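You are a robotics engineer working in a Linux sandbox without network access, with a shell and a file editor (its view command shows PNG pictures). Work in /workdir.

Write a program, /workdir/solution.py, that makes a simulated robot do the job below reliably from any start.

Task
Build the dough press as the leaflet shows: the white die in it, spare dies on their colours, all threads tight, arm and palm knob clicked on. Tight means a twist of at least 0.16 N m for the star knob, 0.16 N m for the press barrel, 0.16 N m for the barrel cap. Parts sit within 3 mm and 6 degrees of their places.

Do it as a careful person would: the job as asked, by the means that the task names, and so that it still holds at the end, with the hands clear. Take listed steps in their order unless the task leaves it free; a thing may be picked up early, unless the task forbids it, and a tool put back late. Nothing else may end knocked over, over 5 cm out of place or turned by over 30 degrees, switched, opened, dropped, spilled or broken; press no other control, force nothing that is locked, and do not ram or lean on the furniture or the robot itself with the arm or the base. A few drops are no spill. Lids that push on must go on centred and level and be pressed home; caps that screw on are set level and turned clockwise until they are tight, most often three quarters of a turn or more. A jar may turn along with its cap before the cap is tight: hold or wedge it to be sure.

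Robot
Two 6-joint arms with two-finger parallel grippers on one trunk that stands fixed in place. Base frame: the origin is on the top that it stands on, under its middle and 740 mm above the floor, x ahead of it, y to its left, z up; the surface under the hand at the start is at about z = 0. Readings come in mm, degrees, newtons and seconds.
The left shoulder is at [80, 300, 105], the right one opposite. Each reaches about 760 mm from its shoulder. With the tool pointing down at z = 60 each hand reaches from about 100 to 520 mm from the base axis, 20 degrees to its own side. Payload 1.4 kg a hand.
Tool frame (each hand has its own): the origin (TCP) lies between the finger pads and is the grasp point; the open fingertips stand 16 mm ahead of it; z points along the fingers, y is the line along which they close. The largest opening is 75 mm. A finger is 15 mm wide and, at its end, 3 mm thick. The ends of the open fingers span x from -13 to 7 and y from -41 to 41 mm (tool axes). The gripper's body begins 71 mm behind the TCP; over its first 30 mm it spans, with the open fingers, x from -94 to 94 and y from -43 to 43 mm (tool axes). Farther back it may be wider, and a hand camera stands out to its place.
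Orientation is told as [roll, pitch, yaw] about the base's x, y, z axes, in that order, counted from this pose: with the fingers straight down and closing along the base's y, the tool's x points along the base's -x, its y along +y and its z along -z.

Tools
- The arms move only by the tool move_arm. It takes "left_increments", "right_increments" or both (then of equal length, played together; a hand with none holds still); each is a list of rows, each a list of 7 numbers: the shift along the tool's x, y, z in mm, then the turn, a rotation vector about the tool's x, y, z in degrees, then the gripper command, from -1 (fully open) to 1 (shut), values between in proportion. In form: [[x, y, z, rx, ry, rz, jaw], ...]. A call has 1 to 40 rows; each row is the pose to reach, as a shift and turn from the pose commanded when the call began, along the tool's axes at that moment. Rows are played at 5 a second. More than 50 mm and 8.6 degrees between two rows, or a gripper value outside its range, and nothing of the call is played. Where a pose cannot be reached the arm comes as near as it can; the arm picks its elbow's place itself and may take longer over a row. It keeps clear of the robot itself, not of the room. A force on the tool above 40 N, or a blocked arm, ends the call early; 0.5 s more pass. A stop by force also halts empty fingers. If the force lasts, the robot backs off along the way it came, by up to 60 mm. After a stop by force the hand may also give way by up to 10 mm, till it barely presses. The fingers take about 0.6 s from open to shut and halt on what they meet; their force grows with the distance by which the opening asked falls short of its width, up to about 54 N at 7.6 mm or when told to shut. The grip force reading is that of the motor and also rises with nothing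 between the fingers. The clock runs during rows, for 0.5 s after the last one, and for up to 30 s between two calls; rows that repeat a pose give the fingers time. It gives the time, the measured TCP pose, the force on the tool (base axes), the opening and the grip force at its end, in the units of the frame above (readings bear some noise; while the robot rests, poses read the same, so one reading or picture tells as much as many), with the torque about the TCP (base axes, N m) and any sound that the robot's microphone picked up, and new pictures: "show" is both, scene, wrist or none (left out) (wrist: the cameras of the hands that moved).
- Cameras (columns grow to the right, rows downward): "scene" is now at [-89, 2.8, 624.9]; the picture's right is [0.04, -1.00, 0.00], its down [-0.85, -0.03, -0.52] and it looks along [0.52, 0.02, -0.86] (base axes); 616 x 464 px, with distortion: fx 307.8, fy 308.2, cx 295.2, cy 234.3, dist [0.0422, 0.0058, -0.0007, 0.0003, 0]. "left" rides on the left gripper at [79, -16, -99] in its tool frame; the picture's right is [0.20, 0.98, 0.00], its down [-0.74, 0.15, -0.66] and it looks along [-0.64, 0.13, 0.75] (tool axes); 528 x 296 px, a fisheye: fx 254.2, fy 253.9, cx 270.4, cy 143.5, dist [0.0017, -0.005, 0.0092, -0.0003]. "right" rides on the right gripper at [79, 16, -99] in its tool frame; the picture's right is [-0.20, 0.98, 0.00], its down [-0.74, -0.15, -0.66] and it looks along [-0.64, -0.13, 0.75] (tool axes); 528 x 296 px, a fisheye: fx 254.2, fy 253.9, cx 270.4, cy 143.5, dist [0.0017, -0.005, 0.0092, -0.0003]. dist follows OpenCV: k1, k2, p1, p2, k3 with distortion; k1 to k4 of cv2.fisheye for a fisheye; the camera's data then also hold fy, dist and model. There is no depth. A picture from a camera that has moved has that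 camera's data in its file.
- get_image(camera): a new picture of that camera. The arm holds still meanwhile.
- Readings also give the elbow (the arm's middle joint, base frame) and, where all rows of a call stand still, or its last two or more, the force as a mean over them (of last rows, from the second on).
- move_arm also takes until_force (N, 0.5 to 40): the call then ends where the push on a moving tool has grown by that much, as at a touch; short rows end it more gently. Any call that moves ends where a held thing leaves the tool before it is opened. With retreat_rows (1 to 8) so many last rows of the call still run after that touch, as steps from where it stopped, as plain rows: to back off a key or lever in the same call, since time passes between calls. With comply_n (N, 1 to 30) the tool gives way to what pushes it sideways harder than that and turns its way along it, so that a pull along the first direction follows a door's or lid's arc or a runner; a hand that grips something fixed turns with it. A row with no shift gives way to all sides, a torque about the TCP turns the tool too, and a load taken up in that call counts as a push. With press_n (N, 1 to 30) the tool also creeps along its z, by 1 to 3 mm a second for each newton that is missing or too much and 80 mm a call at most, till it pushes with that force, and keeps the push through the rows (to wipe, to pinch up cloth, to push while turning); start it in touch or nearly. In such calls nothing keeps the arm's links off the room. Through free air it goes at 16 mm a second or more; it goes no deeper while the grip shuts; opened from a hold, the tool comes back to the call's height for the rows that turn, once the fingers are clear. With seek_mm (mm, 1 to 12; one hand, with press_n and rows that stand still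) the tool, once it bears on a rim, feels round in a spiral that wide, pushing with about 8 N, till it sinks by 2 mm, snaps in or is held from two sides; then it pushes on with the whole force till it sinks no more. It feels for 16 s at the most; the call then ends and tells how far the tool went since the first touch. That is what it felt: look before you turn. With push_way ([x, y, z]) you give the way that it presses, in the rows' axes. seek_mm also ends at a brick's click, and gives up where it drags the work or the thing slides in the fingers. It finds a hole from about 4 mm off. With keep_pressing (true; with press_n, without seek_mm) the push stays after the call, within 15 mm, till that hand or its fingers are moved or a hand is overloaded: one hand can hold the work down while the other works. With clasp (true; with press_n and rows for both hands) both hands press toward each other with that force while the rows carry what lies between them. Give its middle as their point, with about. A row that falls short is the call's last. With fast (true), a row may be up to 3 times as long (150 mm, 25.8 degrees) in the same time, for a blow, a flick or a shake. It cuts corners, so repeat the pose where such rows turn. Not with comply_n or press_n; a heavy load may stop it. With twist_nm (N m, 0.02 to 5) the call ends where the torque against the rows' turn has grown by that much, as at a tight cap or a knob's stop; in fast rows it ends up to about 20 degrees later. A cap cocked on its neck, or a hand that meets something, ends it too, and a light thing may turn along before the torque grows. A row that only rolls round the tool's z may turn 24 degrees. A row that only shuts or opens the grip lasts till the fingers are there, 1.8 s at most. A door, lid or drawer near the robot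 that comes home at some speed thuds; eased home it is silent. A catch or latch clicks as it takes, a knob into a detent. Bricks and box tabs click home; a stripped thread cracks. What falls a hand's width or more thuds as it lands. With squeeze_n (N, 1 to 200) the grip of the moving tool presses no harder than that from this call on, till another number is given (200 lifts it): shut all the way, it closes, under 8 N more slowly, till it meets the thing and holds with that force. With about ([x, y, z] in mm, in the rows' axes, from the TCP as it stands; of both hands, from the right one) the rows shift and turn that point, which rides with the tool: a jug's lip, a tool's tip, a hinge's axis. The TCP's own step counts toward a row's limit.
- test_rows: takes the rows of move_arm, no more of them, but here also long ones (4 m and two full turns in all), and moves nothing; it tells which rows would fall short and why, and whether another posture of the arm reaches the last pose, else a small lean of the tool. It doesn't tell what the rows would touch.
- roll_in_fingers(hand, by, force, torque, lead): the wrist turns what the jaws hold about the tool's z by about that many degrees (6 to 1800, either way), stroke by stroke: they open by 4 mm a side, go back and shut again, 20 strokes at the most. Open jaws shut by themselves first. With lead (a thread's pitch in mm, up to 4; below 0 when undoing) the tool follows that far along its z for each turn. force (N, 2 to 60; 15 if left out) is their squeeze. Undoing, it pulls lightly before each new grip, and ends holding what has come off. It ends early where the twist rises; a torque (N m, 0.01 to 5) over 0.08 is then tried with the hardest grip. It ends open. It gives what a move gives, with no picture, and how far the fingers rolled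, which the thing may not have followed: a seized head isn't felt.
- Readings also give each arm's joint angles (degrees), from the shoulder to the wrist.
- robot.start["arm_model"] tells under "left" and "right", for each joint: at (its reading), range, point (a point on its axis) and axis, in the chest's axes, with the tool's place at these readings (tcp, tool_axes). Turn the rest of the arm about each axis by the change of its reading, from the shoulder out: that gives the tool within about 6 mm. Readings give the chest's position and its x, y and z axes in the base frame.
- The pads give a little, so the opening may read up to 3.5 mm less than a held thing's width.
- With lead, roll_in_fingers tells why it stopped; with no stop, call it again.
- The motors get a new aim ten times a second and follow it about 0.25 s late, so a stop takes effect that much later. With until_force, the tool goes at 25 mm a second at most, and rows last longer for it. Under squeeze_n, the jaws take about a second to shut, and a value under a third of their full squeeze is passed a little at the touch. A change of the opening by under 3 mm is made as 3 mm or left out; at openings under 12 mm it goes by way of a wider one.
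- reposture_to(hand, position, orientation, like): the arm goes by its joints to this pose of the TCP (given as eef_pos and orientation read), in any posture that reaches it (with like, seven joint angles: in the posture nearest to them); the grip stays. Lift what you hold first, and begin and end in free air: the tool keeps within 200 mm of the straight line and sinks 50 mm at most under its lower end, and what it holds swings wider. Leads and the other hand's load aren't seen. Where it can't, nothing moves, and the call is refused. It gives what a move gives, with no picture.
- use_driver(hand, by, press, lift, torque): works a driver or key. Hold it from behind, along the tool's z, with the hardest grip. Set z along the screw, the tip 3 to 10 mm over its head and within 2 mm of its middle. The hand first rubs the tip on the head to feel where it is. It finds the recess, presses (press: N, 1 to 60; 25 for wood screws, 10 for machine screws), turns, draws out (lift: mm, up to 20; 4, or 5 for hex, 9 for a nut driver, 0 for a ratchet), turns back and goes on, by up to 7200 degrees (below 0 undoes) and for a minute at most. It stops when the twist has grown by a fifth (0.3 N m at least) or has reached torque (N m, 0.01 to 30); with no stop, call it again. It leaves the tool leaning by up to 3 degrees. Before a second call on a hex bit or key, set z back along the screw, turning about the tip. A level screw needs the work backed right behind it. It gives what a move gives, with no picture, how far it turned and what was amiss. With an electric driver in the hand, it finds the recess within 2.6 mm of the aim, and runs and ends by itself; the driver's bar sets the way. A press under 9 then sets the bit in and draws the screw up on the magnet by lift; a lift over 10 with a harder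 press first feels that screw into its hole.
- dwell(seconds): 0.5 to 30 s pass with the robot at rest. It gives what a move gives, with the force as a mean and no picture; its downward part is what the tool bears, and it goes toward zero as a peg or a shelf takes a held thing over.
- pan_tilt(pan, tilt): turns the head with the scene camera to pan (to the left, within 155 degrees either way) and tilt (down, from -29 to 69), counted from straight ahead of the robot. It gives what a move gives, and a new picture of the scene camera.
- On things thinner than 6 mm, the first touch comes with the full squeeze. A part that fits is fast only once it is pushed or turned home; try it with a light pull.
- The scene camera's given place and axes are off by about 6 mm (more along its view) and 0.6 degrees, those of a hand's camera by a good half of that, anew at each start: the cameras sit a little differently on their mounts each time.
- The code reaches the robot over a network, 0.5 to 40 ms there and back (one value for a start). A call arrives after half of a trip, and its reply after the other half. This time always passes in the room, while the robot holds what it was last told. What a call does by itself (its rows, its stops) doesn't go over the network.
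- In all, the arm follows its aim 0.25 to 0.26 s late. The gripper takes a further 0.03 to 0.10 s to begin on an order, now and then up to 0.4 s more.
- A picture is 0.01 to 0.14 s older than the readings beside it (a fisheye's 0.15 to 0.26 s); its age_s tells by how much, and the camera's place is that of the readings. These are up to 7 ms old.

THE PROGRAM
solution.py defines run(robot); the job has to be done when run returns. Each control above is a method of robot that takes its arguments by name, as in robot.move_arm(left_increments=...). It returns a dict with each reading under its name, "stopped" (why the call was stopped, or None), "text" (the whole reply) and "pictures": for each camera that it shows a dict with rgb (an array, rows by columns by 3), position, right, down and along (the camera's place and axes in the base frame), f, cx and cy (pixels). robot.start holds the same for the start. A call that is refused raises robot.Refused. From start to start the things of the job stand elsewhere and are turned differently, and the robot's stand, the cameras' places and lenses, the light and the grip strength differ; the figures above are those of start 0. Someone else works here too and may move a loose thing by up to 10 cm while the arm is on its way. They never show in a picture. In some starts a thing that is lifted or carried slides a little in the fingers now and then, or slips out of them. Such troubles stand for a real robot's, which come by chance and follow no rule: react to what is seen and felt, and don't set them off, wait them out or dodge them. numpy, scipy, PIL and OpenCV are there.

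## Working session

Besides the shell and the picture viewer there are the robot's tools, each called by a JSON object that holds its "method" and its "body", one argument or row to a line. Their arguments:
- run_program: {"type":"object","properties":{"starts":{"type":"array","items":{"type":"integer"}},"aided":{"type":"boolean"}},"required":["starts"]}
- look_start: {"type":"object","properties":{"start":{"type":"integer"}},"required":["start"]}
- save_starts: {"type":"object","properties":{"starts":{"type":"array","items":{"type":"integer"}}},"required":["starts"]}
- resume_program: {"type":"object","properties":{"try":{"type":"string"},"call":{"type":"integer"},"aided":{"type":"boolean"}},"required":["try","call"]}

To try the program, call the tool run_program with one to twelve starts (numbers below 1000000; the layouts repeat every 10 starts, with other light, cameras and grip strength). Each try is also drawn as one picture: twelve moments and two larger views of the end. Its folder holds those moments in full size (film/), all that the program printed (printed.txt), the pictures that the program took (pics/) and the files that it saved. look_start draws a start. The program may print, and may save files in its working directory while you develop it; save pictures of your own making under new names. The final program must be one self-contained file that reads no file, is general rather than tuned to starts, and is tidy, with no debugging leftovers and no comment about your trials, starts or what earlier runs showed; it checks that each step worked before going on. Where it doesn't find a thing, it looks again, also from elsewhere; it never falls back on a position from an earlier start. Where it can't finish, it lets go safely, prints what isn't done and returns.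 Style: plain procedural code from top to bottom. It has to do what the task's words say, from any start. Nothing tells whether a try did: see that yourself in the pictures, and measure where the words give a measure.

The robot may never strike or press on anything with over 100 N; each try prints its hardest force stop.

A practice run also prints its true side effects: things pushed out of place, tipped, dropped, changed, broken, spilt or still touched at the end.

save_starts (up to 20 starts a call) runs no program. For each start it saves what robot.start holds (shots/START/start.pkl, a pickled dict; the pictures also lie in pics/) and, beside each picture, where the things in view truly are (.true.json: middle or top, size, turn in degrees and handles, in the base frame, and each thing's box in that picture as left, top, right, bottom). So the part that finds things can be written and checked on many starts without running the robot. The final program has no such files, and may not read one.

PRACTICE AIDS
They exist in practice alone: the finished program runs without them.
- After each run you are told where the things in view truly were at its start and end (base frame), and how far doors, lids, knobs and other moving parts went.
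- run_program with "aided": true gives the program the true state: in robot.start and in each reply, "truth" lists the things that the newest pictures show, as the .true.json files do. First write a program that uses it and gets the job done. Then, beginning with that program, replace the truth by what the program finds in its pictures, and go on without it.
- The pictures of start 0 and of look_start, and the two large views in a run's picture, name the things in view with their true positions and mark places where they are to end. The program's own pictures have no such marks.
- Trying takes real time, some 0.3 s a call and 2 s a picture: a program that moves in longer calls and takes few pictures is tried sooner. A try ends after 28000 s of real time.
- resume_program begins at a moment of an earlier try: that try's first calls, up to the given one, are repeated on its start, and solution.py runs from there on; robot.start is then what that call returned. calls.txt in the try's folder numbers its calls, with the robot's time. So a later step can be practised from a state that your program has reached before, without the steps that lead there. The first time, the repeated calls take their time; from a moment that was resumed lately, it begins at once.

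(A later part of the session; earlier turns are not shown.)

```bash
cd /workdir/dev; F="grep -v agree\|spot.stand\|withdraw\|survey\|..pan_\|body_cost\|..test\|repo"; awk -F'[][ ]' '$2>=146 && $2<=216' ../runs/031_start299/log.txt | $F | cut -c1-210 | head -100; awk -F'[][ ]' '$2>=250 && $2<=256' ../runs/031_start297/log.txt | cut -c1-250 | tail -n 30 | grep "move\|repo\|TROUBLE"
```

```text
[146 322s]    move l 1 {'fast': False, 'squeeze_n': 200} [332.4  41.7 300.6] e [43.  6. 64. 69. 91. -1.] F [-0.6, 0.7, -2.4] [0.04, 0.04, 0.01] op 18.0 
[147 325s]    move l 9 {'fast': True} [336.7 304.6 519.9] e [  0. -35.  94.  18.  90.  -3.] F [0.8, -2.8, 4.8] [-0.02, 0.16, 0.03] op 18.0 
[148 326s] SCAN scene camera {'plunger': [8.0, -3.0]}
[149 334s] LANDED plunger [379.0, -198.0, 32.0] 89 | believed (array([ 387., -201.,   23.]), 90)
[149 334s] >> look_closely plunger
[149 334s] >> watch right . .
[151 340s]    move r 13 {'fast': True} [ 376.7 -227.9  112.4] e [ 2. 22. 85. 76. 68. -4.] F [-7.4, 0.1, -3.4] [-0.07, -0.1, -0.06] op 75.0 
[151 340s] << watch right . . True
[152 340s] SCAN right camera {'plunger': None}
[152 340s] << look_closely plunger False
[152 340s] >> plan plunger
[152 340s] TROUBLE found no grip for the plunger
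[153 352s]    move r 1 {'fast': False} [ 377.9 -230.8  112.5] e [ 2. 22. 84. 76. 68. -4.] F [-1.2, 0.9, -0.2] [0.01, -0.03, 0.01] op 75.0 
[154 352s]    move r 1 {'fast': False, 'squeeze_n': 200} [ 377.6 -229.7  112.5] e [ 2. 22. 84. 76. 68. -4.] F [0.0, 0.6, 0.6] [0.0, 0.0, 0.02] op 75.0 
[155 355s]    move r 10 {'fast': True} [ 368.6 -302.3  510.1] e [ -0. -36.  95.  11.  89.  -2.] F [-0.2, 1.8, 5.6] [-0.07, 0.15, 0.05] op 75.0 
[156 356s] SCAN scene camera {'plunger': [8.0, -3.0]}
[157 365s] >> look_closely plunger
[157 365s] >> watch right . .
[159 370s]    move r 14 {'fast': True} [ 379.4 -244.5  105.6] e [-9. 24. 91. 73. 54.  8.] F [-6.4, 2.7, -2.3] [-0.11, -0.12, 0.09] op 75.0 
[159 370s] << watch right . . True
[160 370s] SCAN right camera {'plunger': None}
[160 370s] << look_closely plunger False
[160 370s] >> plan plunger
[160 370s] TROUBLE found no grip for the plunger
[161 382s]    move r 1 {'fast': False} [ 379.6 -243.3  106. ] e [-9. 24. 91. 73. 54.  8.] F [1.3, 0.7, 0.8] [-0.04, 0.02, -0.01] op 75.0 
[162 383s]    move r 1 {'fast': False, 'squeeze_n': 200} [ 379.7 -243.9  106. ] e [-9. 24. 91. 73. 54.  8.] F [0.4, 0.7, 0.5] [-0.08, 0.06, 0.03] op 75.0 
[163 386s]    move r 11 {'fast': True} [ 368.8 -299.2  510.3] e [  0. -36.  95.  10.  89.  -2.] F [1.5, -1.8, 5.6] [0.05, 0.12, 0.11] op 75.0 
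[164 387s] SCAN scene camera {'plunger': None}
[165 395s] SCAN scene camera {'plunger': None}
[166 402s] SCAN scene camera {'plunger': None}
[167 411s] SCAN scene camera {'plunger': None}
[168 419s] SCAN scene camera {'plunger': None}
[169 425s] SCAN scene camera {'plunger': None}
[169 425s] >> watch right . .
[171 436s]    move r 13 {'fast': True} [ 453.3 -131.   125.5] e [12. 30. 70. 64. 60.  7.] F [-8.5, -1.9, -3.5] [-0.08, -0.13, 0.03] op 75.0 
[171 436s] << watch right . . True
[172 436s] SCAN right camera {'plunger': None}
[173 442s]    move r 10 {'fast': True} [ 366.9 -300.1  511. ] e [  0. -36.  95.  11.  89.  -2.] F [0.7, 1.0, 5.3] [0.03, 0.13, 0.09] op 75.0 
[173 442s] >> watch left . .
[175 446s]    move l 13 {'fast': True} [449.4 171.6 129.1] e [ 16.  33.  60.  77.  82. -13.] F [-9.5, 3.0, -5.1] [-0.01, -0.1, 0.06] op 75.0 
[175 446s] << watch left . . True
[176 446s] SCAN left camera {'plunger': None}
[176 446s] >> watch left . .
[177 454s]    move l 10 {'fast': True} [218.6 206.3 140.6] e [  7. -10. 115.  78.  67.  13.] F [4.2, -1.3, 2.2] [0.08, -0.06, -0.04] op 75.0 
[177 454s] << watch left . . True
[178 454s] SCAN left camera {'plunger': [2.0, 11.0]}
[178 454s] >> look_closely plunger
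[179 462s]    move l 10 {'fast': True} [336.7 305.  516.6] e [ -0. -36.  95.  18.  89.  -2.] F [-0.3, -1.3, -3.9] [-0.05, 0.12, -0.08] op 75.0 
[179 462s] >> watch right . .
[181 466s]    move r 13 {'fast': True} [ 357.8 -174.1  104.9] e [ 14.   9. 100.  64.  84.  57.] F [-6.6, -2.5, -1.7] [-0.11, -0.08, 0.02] op 75.0 
[181 466s] << watch right . . True
[182 466s] SCAN right camera {'plunger': None}
[182 466s] << look_closely plunger False
[182 466s] >> plan plunger
[183 466s] << plan plunger ('right', 105, 46, '(240.7 -193.3 32.8 | -14.6 -54.5 yaw 75.0)')
[183 466s] >> grasp plunger right .
[184 481s]    move r 14 {'fast': True} [ 355.4 -137.2   80.7] e [ 39.  17.  95.  69.  90. -87.] F [-0.2, -0.9, 1.8] [-0.08, 0.03, -0.02] op 75.0 
[185 481s] spot plunger right True m 0.77 n 92 s 4.9 d [  4.4   2.2   9.4   9.2 -13.5   0.3] err [ 2.1  0.2 -1.8] tilt 89/89
[186 483s]    move r 7 {'fast': False} [ 356.8 -137.8   60.3] e [ 44.  24.  94.  69. 102. -73.] F [-4.3, -6.3, -1.2] [0.11, 0.02, 0.06] op 66.0 
[187 485s]    move r 6 {'fast': False} [ 359.5 -148.4   39.6] e [ 43.  25.  98.  64. 102. -73.] F [0.0, 1.3, 3.9] [0.03, 0.11, -0.04] op 66.0 
[188 486s]    move r 4 {'fast': False} [ 359.1 -148.1   34.6] e [ 43.  25.  99.  63. 103. -73.] F [-0.6, 1.2, 2.9] [0.02, 0.09, -0.07] op 66.0 
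[189 488s]    move r 1 {'fast': False, 'squeeze_n': 200} [ 358.7 -148.4   34.6] e [ 43.  25. 100.  63. 103. -73.] F [0.1, 0.6, 3.1] [0.05, 0.11, -0.01] op 44.3 
[189 488s] << grasp plunger right . True
[190 489s]    move r 5 {'fast': False} [ 359.8 -148.1   60. ] e [ 43.  24.  95.  69. 103. -73.] F [-1.1, 1.1, -5.0] [0.09, -0.04, -0.03] op 44.3 
[190 489s] >> set_down plunger right .
[191 493s]    move r 9 {'fast': True} [ 238.2 -197.5   64.2] e [ 49.  -9. 127.  57. 101. -25.] F [2.2, 4.4, 0.7] [-0.05, -0.01, 0.05] op 44.3 
[192 493s] spot plunger right True m 0.60 n 85 s 0.5 d [-0.4  0.   1.2  0.6 -0.3  0.1] err [ 2.1 -0.4 -0.6] tilt 100/100
[192 493s] spot plunger right True m 0.61 n 85 s 0.2 d [-0.9  0.   1.3  0.6 -0.2  0.1] err [ 1.9 -0.6 -0.3] tilt 100/100
[193 494s]    move r 4 {'fast': False} [ 237.5 -195.9   42.4] e [ 49.  -7. 131.  52. 101. -26.] F [0.5, -0.7, 2.5] [-0.07, -0.01, -0.07] op 44.3 
[194 496s]    move r 7 {'fast': False} [ 239.3 -195.1   34.9] e [ 49.  -6. 132.  50. 100. -27.] F [2.1, 0.3, 4.4] [0.01, 0.06, -0.06] op 44.3 
[194 496s] >> let_go plunger right . .
[195 497s]    move r 1 {'fast': False, 'squeeze_n': 200} [ 238.9 -194.9   33.7] e [ 49.  -6. 132.  49. 100. -27.] F [0.3, 0.5, 2.8] [-0.07, 0.04, -0.07] op 66.3 
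[196 499s]    move r 9 {'fast': False} [ 233.1 -189.    73.1] e [ 51.  -8. 125.  60. 100. -25.] F [1.0, -1.0, -4.0] [-0.02, -0.09, 0.07] op 66.3 
[196 499s] << let_go plunger right . . 
[196 499s] << set_down plunger right . 
[196 499s] >> look_closely plunger
[196 499s] >> watch right . .
[197 503s]    move r 12 {'fast': True} [ 207.3 -242.9  114.9] e [  8. -23. 125.  72.  83.  27.] F [2.5, 1.2, 2.1] [-0.06, -0.07, 0.07] op 75.0 
[197 503s] << watch right . . True
[198 503s] SCAN right camera {'plunger': None}
[198 503s] << look_closely plunger False
[198 503s] >> plan plunger
[202 503s] << plan plunger ('right', 88, 9.8, None)
[202 503s] >> grasp plunger right .
[203 509s]    move r 10 {'fast': True} [ 218.5 -286.3   53.8] e [-25. -24. 142.  65.  80.  77.] F [0.7, 1.5, 3.2] [-0.07, 0.02, 0.09] op 75.0 
[204 509s] spot plunger right True m 0.63 n 75 s 5.4 d [-11.5   4.4  12.    5.4  12.2  -0.3] err [ 0.2 -8.1 -2.6] tilt 113/100
[205 511s]    move r 7 {'fast': True} [ 213.2 -301.    40.7] e [-44. -15. 145.  62.  71.  59.] F [1.8, 2.1, 2.1] [-0.11, 0.04, -0.04] op 75.0 
[206 511s] spot plunger right True m 0.54 n 70 s 7.3 d [ 7.7 -6.6  8.5 -0.1  5.4  0. ] err [ -4.6  -8.7 -18.4] tilt 118/100
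[207 513s]    move r 7 {'fast': True} [ 208.1 -297.3   28.8] e [-49.  -7. 147.  59.  67.  51.] F [0.1, 2.3, 7.4] [-0.02, -0.02, -0.05] op 75.0 
[208 513s] spot plunger right True m 0.73 n 68 s 7.5 d [ 8.8 -2.6  0.8  4.7 14.7 -0. ] err [ -4.1   4.2 -39.2] tilt 134/100
[209 515s]    move r 11 {'fast': False} [ 214.5 -288.6   31.2] e [-55.   2. 149.  57.  57.  42.] F [-3.2, -6.0, 4.5] [-0.65, -0.07, -0.34] op 65.7 stops so far: 1, the hardest at 55 N / stopped in row 8 (right 
[209 515s] TROUBLE the right arm stopped: stopped in row 8 (right hand): the force on the tool passed its limit at 55 N
[211 517s]    move r 1 {'fast': False} [ 214.6 -288.9   31.8] e [-55.   2. 149.  58.  57.  43.] F [-0.7, 0.4, 1.0] [-0.35, -0.02, -0.08] op 65.7 stops so far: 1, the hardest at 55 N
[212 517s]    move r 1 {'fast': False, 'squeeze_n': 200} [ 213.6 -287.9   32.8] e [-55.   2. 149.  58.  57.  43.] F [-0.8, -1.1, 1.1] [-0.41, 0.04, -0.13] op 74.7 stops so far: 1, the hardest at 55 N
[213 519s]    move r 8 {'fast': False} [ 208.3 -321.5   63.1] e [-63.   2. 140.  70.  61.  35.] F [0.9, 3.9, -0.1] [-0.06, -0.1, -0.04] op 74.7 stops so far: 1, the hardest at 55 N
[214 523s]    move r 14 {'fast': True} [ 370.1 -301.7  507.8] e [ -1. -35.  95.  11.  89.  -1.] F [-0.4, -2.6, -3.5] [0.05, 0.16, 0.08] op 74.7 stops so far: 1, the hardest at 55 N
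[215 524s] SCAN scene camera {'plunger': None}
[216 528s] NOT RECOVERED plunger c=[227.0, -239.0, 23.0] yaw 152.0 tilt 100 (call 216)
[216 528s] SNAP red die
[216 528s] >> plan red die
[252 467s] TROUBLE found no place for the red die
[254 474s] TROUBLE found no place for the red die
[255 476s]    repo l 0  [317.1 305.4 521.3] e [ -2. -34.  94.  25.  88.  -0.] F [-0.5, 0.2, -0.3] [-0.01, -0.01, 0.0] op 44.5 
[256 477s]    move l 1 {'fast': False, 'squeeze_n': 200} [317.1 305.4 521.3] e [ -2. -34.  94.  25.  88.  -0.] F [0.8, -0.3, -0.3] [0.0, 0.0, -0.05] op 74.5 heard: thud / stops so far: 1 / stopped in row 1 (left hand): the arm was blocked; the comman
```

```bash
cd /workdir; wc -l src/*.py; ls runs | tail -20; cat dev/build.py; cat dev/f1.py
```

```text
   131 src/10_geometry.py
   160 src/20_shapes.py
   171 src/30_vision.py
   170 src/40_belief.py
   111 src/45_look.py
   296 src/47_find.py
   115 src/50_room.py
   146 src/55_motion.py
   195 src/60_plan.py
   144 src/65_seek.py
   279 src/70_handle.py
   138 src/80_run.py
  2056 total
024_start247
024_start248
024_start249
027_start255
027_start256
027_start257
027_start258
028_start260
028_start263
028_start265
028_start268
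030_start275
030_start276
030_start285
030_start286
031_start291
031_start294
031_start297
031_start299
other
"""build.py final | build.py exp.py [snapshot.pkl]"""
import glob,sys,base64,zlib,pickle
s=''.join(open(f).read() for f in sorted(glob.glob('/workdir/src/*.py'))).rstrip()+'\n'
if sys.argv[1]!='final':
    s+=open('/workdir/dev/hooks.py').read()
    if len(sys.argv)>2:
        b=base64.b64encode(zlib.compress(open(sys.argv[2],'rb').read())).decode()
        s+=f"import base64,zlib\ndef restore(robot):\n    JOB.update(pickle.loads(zlib.decompress(base64.b64decode('{b}'))),robot=robot,reading=robot.start);DEV['n']={int(sys.argv[2][-7:-4])}\n"
    s+=open(sys.argv[1]).read()
open('/workdir/solution.py','w').write(s);compile(s,'solution.py','exec');print(len(s.split('\n')),'lines')
DEV['most']=5
run=guarded(run)
```

```bash
cd /workdir; cat src/70_handle.py
```

```text
# ---------------------------------------------------------------- taking and leaving parts

def hand_over(name, to, cov):
    """From now on the thing goes with another."""
    T, _, known = relative(name, to)
    believe(name, T, known + cov, to)


def aim(name, pose):
    """The tool pose that brings a held part to a pose."""
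    return pose @ inv(JOB['things'][name]['pose'])


def grasp(name, hand, grip):
    """Closes a hand on a part; tells whether the part was where it was thought to be, and the napkin no nearer."""
    park(other_hand(hand))
    JOB[hand]['opening'] = 75.0
    doubt(name, spread(1.5, 1))
    ready = backed_off(name, grip['pose'])
    for _ in range(3):
        travel(hand, joints_for(hand, where(name) @ ready), 3)
        picture = look(hand)
        if not spot(name, picture, (0, spread(5, 7))):
            dismiss(name)
            scan(picture, [name])
            return False
        if norm((where(name) @ ready - where(hand))[:3, 3]) < 9:
            break
    if napkin_gap(middle_of(name)) < 70:
        risk = cloth_risk(name, where(name) @ grip['pose'])
        chart_napkin(picture)
        if cloth_risk(name, where(name) @ grip['pose']) > max(risk + 2, 7):
            return False
    JOB[hand]['opening'] = wide(name)
    glide(hand, where(name) @ ready @ shift(z=12), rest=1)
    for short in (4.5, 0):
        glide(hand, where(name) @ grip['pose'] @ shift(z=-short))
    settle(hand, where(name) @ grip['pose'], 1.8, 1.4)
    width = set_jaws(hand, 0)
    if not -5 < width - grip['width'] < 3:
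        doubt(name, SLID)
        raise RuntimeError('missed the %s' % name)
    JOB[hand].update({'held width': width, 'grip': grip['pose']})
    JOB['fallen'].discard(name)
    JOB['not at'].pop(name, None)
    off = untwist(relative(name, hand)[0] @ grip['pose']) * (1, 0, 1, 0, 1, 0)
    carry = adjoint(grip['pose'] @ shift(z=grip['depth']))
    believe(name, twist(off) @ inv(grip['pose']), carry @ spread((1.5, 0.3, 1.5), (0.6, 2.5, 1.5)) @ carry.T, hand)
    return True


def let_go(name, hand, on, cov):
    grip = inv(JOB['things'][name]['pose'])
    hand_over(name, on, cov)
    JOB['last'][name] = middle_of(name)[:2]
    set_jaws(hand, wide(name))
    draw_back(hand, where(name) @ backed_off(name, grip), 3)


def study(name, hand, *more):
    """Looks at a part and at what it is to go on, with both hands' cameras and any more; tells whether the part is seen."""
    doubt(name, spread(0.3, 0.3))
    pictures, press_seen = [look(camera) for camera in (hand, other_hand(hand), *more)], []
    for picture in pictures:
        press_seen.append(spot('stand', picture, (0, NUDGED)))
        press_seen += [spot(other, picture) for other in ('press arm', 'barrel', 'plunger') if other in JOB['done']]
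    if False in press_seen and True not in press_seen and not spot('stand', look('scene'), (0, NUDGED)):
        raise RuntimeError('the stand is not where it was')
    return follow(name, pictures)


def offset(name):
    """A part's place over its seat."""
    return (inv(seat_of(name)) @ where(name))[:3, 3]


def note_fall(name):
    """A part that left the fingers over its seat has dropped on to that; elsewhere it has to be looked for."""
    parent, seat, rims, fastening = STEPS[name]
    if norm(offset(name)[:2]) > 6:
        JOB['fallen'].add(name)
        lose(name)
    else:
        height = 0 if fastening == 'laid' else min(offset(name)[2], rims[-1][0] - 2)
        believe(name, seat @ shift(z=height), spread((2, 2, 5), 4), parent)


def set_down(name, hand, place):
    park(other_hand(hand))
    grip = inv(JOB['things'][name]['pose'])
    places = place @ turn('z', turns_of(name, 10))
    place = places[handling_costs(hand, name, places, grip, 30).argmin()]
    travel(hand, joints_for(hand, aim(name, shift(z=25) @ place)), 3)
    follow(name, [look(hand)])
    glide(hand, aim(name, shift(z=5) @ place), rest=0)
    glide(hand, aim(name, shift(z=-2.5) @ place), 3)
    landed = shift(*(where(name) - place)[:2, 3]) @ place
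    let_go(name, hand, None, spread(1, 1))
    believe(name, landed, resting_doubt(name, landed))


def over_seat(name, heading, height, aside=(0, 0, 0)):
    return aim(name, shift(*aside) @ seat_of(name) @ turn('z', heading) @ shift(z=height))


RASTER = [(0, 0)] + [(out, across * (-1) ** k) for k, (out, across) in enumerate(
    [(0, 1.5), (0, 1.5), (0.7, 1.5), (0.7, 2), (-0.7, 2), (-0.7, 2), (-1.4, 2), (-1.4, 2.5), (0, 2.5), (1.4, 2.5), (1.4, 2.5),
     (2.1, 2.5), (2.1, 3), (0.7, 3), (-0.7, 3), (-2.1, 3), (-2.1, 3), (-2.8, 3), (0, 3), (2.8, 3)])]


def feel_in(name, hand, heading, rim, sink):
    """Lowers the part past a rim; if it bears on it, slides it lightly to and fro till it sinks.

    A die needs only to be centred: the fingertips may bear on the rim, and it drops in when it is let go.
    """
    if offset(name)[2] > rim + 4:
        glide(hand, over_seat(name, heading, rim + 3), 8, rest=3)
        study(name, hand)
    settle(hand, over_seat(name, heading, rim + 2), 0.6, 1.5)
    glide(hand, over_seat(name, heading, rim - 4.5), 2, rest=3, force=(0, 0, -0.3))
    outward = unit((seat_of(name) - shift(60, 300 * SIDE[hand]))[:3, 3] * (1, 1, 0))
    drag = 0.8
    for k, (out, across) in enumerate(RASTER):
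        study(name, hand)
        sunk, astray = offset(name)[2] < rim - sink, norm(offset(name)[:2])
        if sunk and astray > 6:
            break
        if sunk or SHAPES[name] is DIE and k > 2 and astray < 1:
            return
        aside = out * outward + across * np.cross([0, 0, 1], outward)
        way = unit((seat_of(name)[:3, 3] + aside - where(name)[:3, 3]) * (1, 1, 0))
        glide(hand, over_seat(name, heading, offset(name)[2] - 2, aside), 2, rest=3, force=drag * way - (0, 0, 1))
        drag = np.clip(drag + 0.15 * (seat_of(name)[:3, 3] + aside - where(name)[:3, 3]) @ way, 0, 3)
    raise RuntimeError('the %s does not go in' % name)


def press(hand, force, rest=2):
    return glide(hand, shift(z=-0.5 * np.sign(force)) @ where(hand), rest=rest, force=(0, 0, -force))


def holder_of(name):
    return JOB['things'][name]['on'] if JOB['things'][name]['on'] in SIDE else None


def bring(name):
    """Takes a part, by way of the table if need be, into a hand that can seat it."""
    folds = 0
    for _ in range(10):
        if holder_of(name):
            return holder_of(name)
        seek(name)
        doubtful = fallen(name) or name in JOB['not at'] or lean(where(name)) > 5 or napkin_gap(middle_of(name)) < 70
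        covered = doubtful and look_closely(name)
        hand, grip, place = plan(name)
        if folds < 3 and (covered or cloth_risk(name, where(name) @ grip['pose']) > 7):
            folds += 1
            fold_napkin(middle_of(name)[:2])
            continue
        if grasp(name, hand, grip):
            draw_back(hand, shift(z=30) @ where(hand), 0)
            if place is not None:
                set_down(name, hand, place)
    raise RuntimeError('could not get a good grip on the %s' % name)


def observe(name, hand, height):
    """Has the other hand watch a part's seat; tells whether the part is seen."""
    lowered = shift(z=-offset(name)[2]) @ where(hand)
    postures = list(joints_for(hand, np.array([where(hand), lowered, lowered @ shift(z=-40)])))
    placed = watch(other_hand(hand), seat_of(name)[:3, 3] + (0, 0, height), [name, STEPS[name][0]], hand + ' camera', others=postures)
    return study(name, hand) if placed else study(name, hand, 'scene')


def line_up(name, hand):
    """Brings the held part over its seat; returns the turn in which it is to go on."""
    costs = seating_costs(hand, name, inv(JOB['things'][name]['pose'])[None])[0]
    if costs.min() >= BARRED:
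        put_aside(hand)
        raise RuntimeError('the %s cannot be seated with this grip' % name)
    heading = turns_of(name, 10)[np.argmin(costs + whim(len(costs)))]
    travel(hand, joints_for(hand, over_seat(name, heading, hover(name))), 3)
    observe(name, hand, np.mean(STEPS[name][2], 0)[0])
    return heading


def put_aside(hand):
    """Sets down what a hand holds, at a free place."""
    name, held = load_of(hand)
    places = free_places(name) + free_places(name, True)
    costs = [handling_costs(hand, name, place @ turn('z', turns_of(name, 10)), inv(held), 30).min() + lean(place) / 3
             for place in places]
    if not places or min(costs) >= BARRED:
        raise RuntimeError('found no place for the %s' % name)
    set_down(name, hand, places[np.argmin(costs)])


def lay_in(name, hand, heading):
    glide(hand, over_seat(name, heading, -1.5), 8)
    let_go(name, hand, STEPS[name][0], spread(1.5, 1.5))


def click_on(name, hand, heading):
    glide(hand, over_seat(name, heading, max(0, offset(name)[2] - 5)), 3, rest=0)
    for force in (5, 10, 16, 22, 28, 34):
        if 'heard' in press(hand, force)['text']:
            break
    relax(hand)
    let_go(name, hand, STEPS[name][0], spread(1.5, 1.5))
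    doubt('stand', NUDGED / 4)


PITCHES = {'star knob': 1.25, 'barrel': 2.0, 'barrel cap': 2.0}
FIRM = 0.5


def swing(name, hand, grip, headings, heights, pace=56, **options):
    """Turns the tool about the seat's axis, from one heading and height to another."""
    poses = seat_of(name) @ turn('z', np.linspace(*headings, 30)) @ shift(z=np.linspace(*heights, 30)) @ grip
    return steer(hand, paced(hand, joints_for(hand, poses), pace), **options)


def stroke_ends(name, hand, grip, heading):
    """The headings between which the hand can turn the part, with a little left over for tightening it."""
    ends = []
    for way in (1, -1):
        headings = heading + way * np.arange(0, 220, 5.0)
        poses = seat_of(name) @ turn('z', headings) @ shift(z=[[0], [8]]) @ grip
        costs = strain_of(hand, poses[..., None, :, :], wide(name), name).max(0)
        ends.append(headings[max(0, np.cumprod(costs < 15).sum() - 1)])
    return ends[0], ends[1] + 5


def screw_on(name, hand, heading):
    """Turns the part in strokes till the twist rises, and then makes sure that it is tight."""
    parent, seat = STEPS[name][:2]
    press(hand, 2)
    press(hand, 4, 3)
    study(name, hand)
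    park(other_hand(hand))
    grip, height = inv(JOB['things'][name]['pose']), offset(name)[2]
    believe(name, seat @ shift(z=height), spread((0.4, 0.4, 2), 0.7), parent)
    first, last = stroke_ends(name, hand, JOB[hand]['grip'], heading)
    start, torque, droop, to_go = heading, 0, 0, 2.2 * 360 * max(height, 4) / PITCHES[name]
    for stroke in itertools.count():
        if set_jaws(hand, 0, 22) < JOB[hand]['held width'] - 6:
            raise RuntimeError('missed the %s' % name)
        droop = np.clip(droop + 0.6 * (height - (inv(seat_of(name)) @ where(hand) @ inv(grip))[2, 3]), -2, 7)
        lower = max(0, height - PITCHES[name] * (start - last) / 360)
        reply = swing(name, hand, grip, (start, last), (height, lower), 22, rest=1, force=(0, 0, -(stroke < 2)), twist_nm=0.3)
        held = inv(seat_of(name)) @ where(hand) @ inv(grip)
        end = last + (angle(held[1, 0], held[0, 0]) - last + 90) % 360 - 90
        height, to_go = np.interp(end, (last, start), (lower, height)), to_go - max(start - end, 40)
        if reply['stopped'] or reply[hand + '_wrist_torque'][2] > 0.25:
            set_jaws(hand, 0)
            for _ in range(6):
                reply = swing(name, hand, grip, (end, end - 1.5), (height, height))
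                end, torque = end - 1.5, reply[hand + '_wrist_torque'][2]
                if torque > FIRM:
                    break
            relax(hand)
        set_jaws(hand, wide(name))
        if torque > FIRM or to_go < 0:
            break
        start, grip = first, JOB[hand]['grip']
        swing(name, hand, grip, (end, start), (height, height + droop))
        settle(hand, seat_of(name) @ turn('z', start) @ shift(z=height + droop) @ grip, 2, 1.5)
        relax(hand)
    swing(name, hand, grip, (end, heading), (height, height), rest=0)
    draw_back(hand, seat_of(name) @ turn('z', heading) @ shift(z=height) @ backed_off(name, grip), 3)
    JOB['things'][name]['pose'] = seat @ shift(z=height)
    doubt('stand', NUDGED / 4)
    if torque < FIRM:
        raise RuntimeError('the %s does not get tight' % name)
    observe(name, hand, SHAPES[name]['middle'][2] / 2)


FASTEN = {'laid': lay_in, 'clicked': click_on, 'screwed': screw_on}
```

```bash
cd /workdir; cat src/40_belief.py src/45_look.py
```

```text
# ---------------------------------------------------------------- what is known
# One Kalman filter holds the arms' errors and the poses of cameras and things. Each pose is given in the frame of
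# what the thing is on (None: the table), and has six rows of the covariance.

BENDS = np.array([0, 0, 0, 0, 0, 0, 0, 0.8, 0.8, 3, 4, 0, -0.22, -0.04, -0.03, -0.04, -0.14, -0.12])
BEND_DOUBT = np.array([0.9, 0.6, 0.6, 3.8, 2, 3.3, 0, 1, 1, 2, 2, 0, 0.05, 0.03, 0.03, 0.04, 0.04, 0.04])
WOBBLE = spread(0.5, 0.18)
MOUNT = spread((2.5, 2.5, 4.5), 0.35)
NUDGED = spread((3, 3, 0.2), (0.2, 0.2, 3))
SLID = spread(3, 4)


def new_rows(cov):
    """Adds rows to the filter and returns their slice."""
    n = len(JOB['cov'])
    JOB['cov'] = np.pad(JOB['cov'], (0, len(cov)))
    JOB['cov'][n:, n:] = cov
    return slice(n, n + len(cov))


def believe(name, pose, cov, on=None):
    """Sets where a thing is, and forgets what was known of it."""
    rows = JOB['things'][name]['rows'] if name in JOB['things'] else new_rows(cov)
    JOB['cov'][rows] = JOB['cov'][:, rows] = 0
    JOB['cov'][rows, rows] = cov
    JOB['things'][name] = {'pose': pose, 'on': on, 'rows': rows}


def doubt(name, cov):
    rows = JOB['things'][name]['rows']
    JOB['cov'][rows, rows] += cov


def read_pose(hand):
    reading = JOB['reading']
    roll, pitch, yaw = reading[hand + '_orientation']
    return shift(*reading[hand + '_eef_pos']) @ turn('z', yaw) @ turn('y', pitch) @ turn('x', roll) @ DOWN


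def given_pose(picture):
    T = shift(*picture['position'])
    left, _, right = np.linalg.svd(np.array([picture['right'], picture['down'], picture['along']]).T)
    T[:3, :3] = left @ right
    return T


def bend_terms(hand, q, strain):
    """What a joint's true angle differs from its motor's by: an offset, sag under the hand's weight, and play."""
    return np.c_[np.eye(6), np.diag(joint_twists(hand, q)[1]), np.diag(np.tanh(np.broadcast_to(strain, 6) / 0.4))]


def posture(hand):
    """The true joint angles. The readings' origin is off too, which is told as a shift of the arm's foot."""
    arm, foot = JOB[hand], where(hand + ' foot')
    bends = bend_terms(hand, arm['motors'], arm['command'] - arm['motors']) @ arm['bends'] - 0.08 * arm['push']
    return inverse(hand, inv(foot) @ forward(hand, inverse(hand, foot @ forward(hand, arm['motors'])) + bends))


def locate(name):
    """A thing's pose, and the twist by which each row of the filter moves it."""
    if name is None:
        return np.eye(4), np.zeros((6, len(JOB['cov'])))
    thing = JOB['things'][name]
    T, slopes = locate(thing['on'])
    if name in SIDE:
        arm, q = JOB[name], posture(name)
        slopes[:, arm['rows']] = adjoint(T) @ joint_twists(name, q)[0] @ bend_terms(name, q, arm['command'] - arm['motors'])
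        T = T @ forward(name, q)
    T = T @ thing['pose']
    slopes[:, thing['rows']] += adjoint(T)
    return T, slopes


def where(name):
    if name is None:
        return np.eye(4)
    thing = JOB['things'][name]
    return where(thing['on']) @ (forward(name, posture(name)) @ thing['pose'] if name in SIDE else thing['pose'])


def relative(name, to):
    """A thing's pose in another's frame, the slopes of that pose, and its uncertainty."""
    (T, slopes), (base, base_slopes) = locate(name), locate(to)
    slopes = adjoint(inv(T)) @ (slopes - base_slopes)
    return inv(base) @ T, slopes, slopes @ JOB['cov'] @ slopes.T


def learn(name, to, measured, information, pull=np.zeros(6)):
    """Takes in a measurement of a thing's pose in another's frame."""
    change = np.zeros(len(JOB['cov']))
    for _ in range(2):
        T, slopes, cov = relative(name, to)
        gain = JOB['cov'] @ slopes.T @ inv(np.eye(6) + information @ cov)
        step = gain @ (information @ (untwist(inv(T) @ measured) + slopes @ change) + pull) - change
        change += step
        for thing in JOB['things'].values():
            thing['pose'] = thing['pose'] @ twist(step[thing['rows']])
        for hand in SIDE:
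            JOB[hand]['bends'] = JOB[hand]['bends'] + step[JOB[hand]['rows']]
    cov = JOB['cov'] - gain @ information @ slopes @ JOB['cov']
    JOB['cov'] = (cov + cov.T) / 2


def learn_fit(name, camera, found, coarseness=1.0):
    """Takes in a fit, allowing for what the shapes and pictures are off by."""
    T, middle = found['pose'], form_of(name)['middle']
    far = norm(apply(T, middle[None])) / 150
    carry = adjoint(shift(*middle))
    floor = carry @ spread(0.15 * far * coarseness, 0.15 * coarseness) @ carry.T
    sight = np.r_[unit(middle - inv(T)[:3, 3]), 0, 0, 0]
    soften = inv(np.eye(6) + found['information'] @ (floor + np.outer(sight, sight) * (0.6 * far * coarseness) ** 2))
    learn(name, camera, T, soften @ found['information'], soften @ found['pull'])


def fade_wobble(hand):
    """The part of the tool's error that no term explains holds only near the posture in which it was seen."""
    arm, tool = JOB[hand], JOB['things'][hand]
    keep = 0.97 * np.exp(-norm(arm['motors'] - arm['seen at']) / 30)
    arm['seen at'] = arm['motors']
    tool['pose'] = twist(keep * untwist(tool['pose']))
    JOB['cov'][tool['rows']] *= keep
    JOB['cov'][:, tool['rows']] *= keep
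    doubt(hand, (1 - keep ** 2) * WOBBLE)


def forget_bends(hand, share):
    rows, cov = JOB[hand]['first doubt']
    JOB['cov'][rows, rows] += share ** 2 * cov


def form_of(name):
    return hand_shape(JOB['reading'][name + '_opening']) if name in SIDE else SHAPES[name]


def known_things():
    return [name for name in SHAPES if not lost(name)]


def loose(name):
    return name in STEPS and JOB['things'][name]['on'] is None


def covers(eye, but, margin=-0.3):
    """The shapes that may hide a thing from a camera at this pose; loose parts are grown by the margin."""
    return [(form_of(name), inv(eye) @ where(name), 1.5 if name in SIDE else margin if loose(name) else -0.3)
            for name in known_things() + list(SIDE) if name not in (*but, *FLAT)] + [(TRUNK, inv(eye), 0)]


def start_belief():
    """Sets up the filter. The wrists may be off by degrees, but at the start the tools are within mm of where they read."""
    JOB.update({'cov': np.zeros((0, 0)), 'things': {}, 'wood': {}, 'last': {}, 'not at': {}, 'fallen': set(), 'tries': 0, 'done': [],
                'walls': np.array([620.0, 600.0]), 'napkin': NOWHERE[None, :2, 3]})
    for name in SHAPES:
        believe(name, NOWHERE, spread(0, 0))
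    for hand in SIDE:
        motors = inverse(hand, read_pose(hand))
        JOB[hand] = {'motors': motors, 'command': motors, 'seen at': motors, 'bends': BENDS, 'sag': np.zeros(6),
                     'rows': new_rows(np.diag(BEND_DOUBT ** 2)), 'opening': 75.0, 'adrift': True, 'push': np.zeros(6)}
        foot = shift(60, 300 * SIDE[hand])
        believe(hand + ' foot', foot @ turn('y', -0.7) @ inv(foot), adjoint(foot) @ spread(60, (0.4, 0.5, 0)) @ adjoint(foot).T)
        believe(hand, np.eye(4), WOBBLE, hand + ' foot')
        believe(hand + ' camera', inv(read_pose(hand)) @ given_pose(JOB['reading']['pictures'][hand]), MOUNT, hand)
    for hand in SIDE:
        learn(hand, None, read_pose(hand), spread(1 / 2.5, 0))
        rows = slice(JOB[hand]['rows'].start, JOB['things'][hand + ' foot']['rows'].stop)
        JOB[hand]['first doubt'] = rows, JOB['cov'][rows, rows].copy()
    believe('head', np.eye(4), spread(0, 0))
    believe('scene camera', np.eye(4), spread((5, 5, 9), 0.6), 'head')


# ---------------------------------------------------------------- looking

def arm_shade(hand, count):
    """The first so many balls that cover an arm."""
    centres, radii = arm_balls(hand, posture(hand), 0)
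    return centres[:count], radii[:count]


def take_in(camera, picture):
    if camera in SIDE:
        fade_wobble(camera)
    else:
        JOB['things']['head']['pose'] = given_pose(picture)
    centres, radii = map(np.concatenate, zip(*(arm_shade(hand, LINKS if hand == camera else BULK) for hand in SIDE)))
    return {**prepare(picture), 'camera': camera + ' camera', 'arms': (apply(inv(where(camera + ' camera')), centres), radii)}


def look(camera):
    return take_in(camera, act('get_image', camera=camera)['pictures'][camera])


def match(name, picture, leeway):
    """Fits a thing's shape to a picture near where it is believed to be."""
    T, _, cov = relative(name, picture['camera'])
    others = covers(where(picture['camera']), [name], -0.3 if loose(name) else 8)
    return fit(picture, form_of(name), T, 2 * cov + leeway + spread(0.7, 0.5), others)


def spot(name, picture, leeways=(0,), least=0.5):
    """Corrects the belief by a picture, allowing in turn for these movements of the thing.

    Tells whether the thing is seen there; None if it is out of sight.
    """
    for leeway in leeways:
        found = match(name, picture, leeway)
        if not found or found['amount'] < 15:
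            return None
        if found['match'] < least or found['strain'] > 20:
            least = np.clip(found['match'] + 0.12, least, least + 0.12)
        elif found['strain'] < 10 or leeway is leeways[-1]:
            doubt(name, leeway)
            learn_fit(name, picture['camera'], found)
            return True
    return False


def agreement(name, picture):
    """How well a picture shows a thing just where it is believed to be."""
    T = relative(name, picture['camera'])[0]
    found = refine(picture, SHAPES[name], T, T, spread(0.15, 0.15), covers(where(picture['camera']), [name], 8))
    return found['match'] if found and found['amount'] >= 15 else 0.5


def follow(name, pictures):
    """Corrects the belief about a part and tells whether it is seen.

    It is taken to have slid, a little or far, only if the pictures that show it agree clearly better with that.
    """
    slide, outcomes = SLID, []
    if holder_of(name):
        carry = adjoint(inv(JOB['things'][name]['pose']) @ shift(z=8))
        slide = carry @ spread((3, 0.3, 3), (2, 5, 2)) @ carry.T
    before = {key: JOB[key] for key in ('cov', 'things', *SIDE)}
    for size, price in ((0, 0), (1, 0.13), (2.2, 0.35)):
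        if not outcomes or max(outcome[0] for outcome in outcomes) < 0.85 * len(pictures) - price:
            JOB.update(copy.deepcopy(before))
            doubt(name, size ** 2 * slide)
            seen = [spot(name, picture) for picture in pictures]
            pictures = [picture for picture, sight in zip(pictures, seen) if size or sight is not None]
            merit = sum(agreement(name, picture) for picture in pictures) - price - 0.15 * size * (False in seen)
            outcomes.append((merit, any(seen), {key: JOB[key] for key in before}))
    _, seen, belief = max(outcomes, key=lambda outcome: outcome[0])
    JOB.update(belief)
    return seen


def watch(hand, point, subjects, beside=None, near=190, others=None):
    """Brings a hand's camera to where it sees a point between its fingers: from above, or across another camera's view.

    It leaves room for these postures of the other arm, and tells whether it found such a place. The white die is seen
    from a little above, as it does not stand out against the walls.
    """
    turns, slants, rolls, ranges = (a.ravel() for a in np.meshgrid(
        np.arange(0, 360, 12), (25, 40, 55, 70, 84), (-120, -80, -40, 0, 40, 80, 120), near * np.array([1, 1.25, 1.6, 2.1])))
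    mount = JOB['things'][hand + ' camera']['pose']
    poses = (shift(*point) @ turn('z', turns) @ turn('y', -slants) @ DOWN @ turn('z', rolls) @ shift(z=-ranges)
             @ turn('x', 7 * SIDE[hand]) @ turn('y', 28) @ shift(*-mount[:3, 3]))
    q = joints_for(hand, poses)
    able = slack(hand, q) > 3
    if not able.any():
        return False
    q, eyes, ranges = q[able], poses[able] @ mount, ranges[able]
    sights, gaps = unit(point - eyes[:, :3, 3]), room(hand, q, 75, others=others)
    wanted = 36 + 6 * np.sqrt(np.diag(JOB['cov'])[JOB[hand]['rows']][:6].max())
    costs = ranges / 50 + (q[:, 0] / 90) ** 4 + (q[:, 5] / 90) ** 2 + (np.maximum(wanted - gaps, 0) / 8) ** 2 + whim(len(q)) / 2
    marks = point + ring(24, 0)[::6, :3]
    costs += 12 * shaded(eyes[:, None, :3, 3], marks, *arm_shade(other_hand(hand), None)).mean(1)
    if beside:
        costs += 5 * (sights @ unit(point - where(beside)[:3, 3])) ** 2
        costs += 25 * (sights[:, 2] + 0.42) ** 2 if 'white die' in subjects else 2 * sights[:, 2] ** 2
    else:
        costs += 8 * (1 + sights[:, 2]) ** 2
    best = [i for i in np.argsort(costs) if gaps[i] > 20][:25]
    if not best:
        return False
    hidden = [1 - unhidden(apply(inv(eye), marks), covers(eye, [*subjects, *SIDE], 12)).mean() for eye in eyes[best]]
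    JOB[hand]['opening'] = 75.0
    travel(hand, q[best[np.argmin(costs[best] + 12 * np.array(hidden))]], 3)
    return True
```

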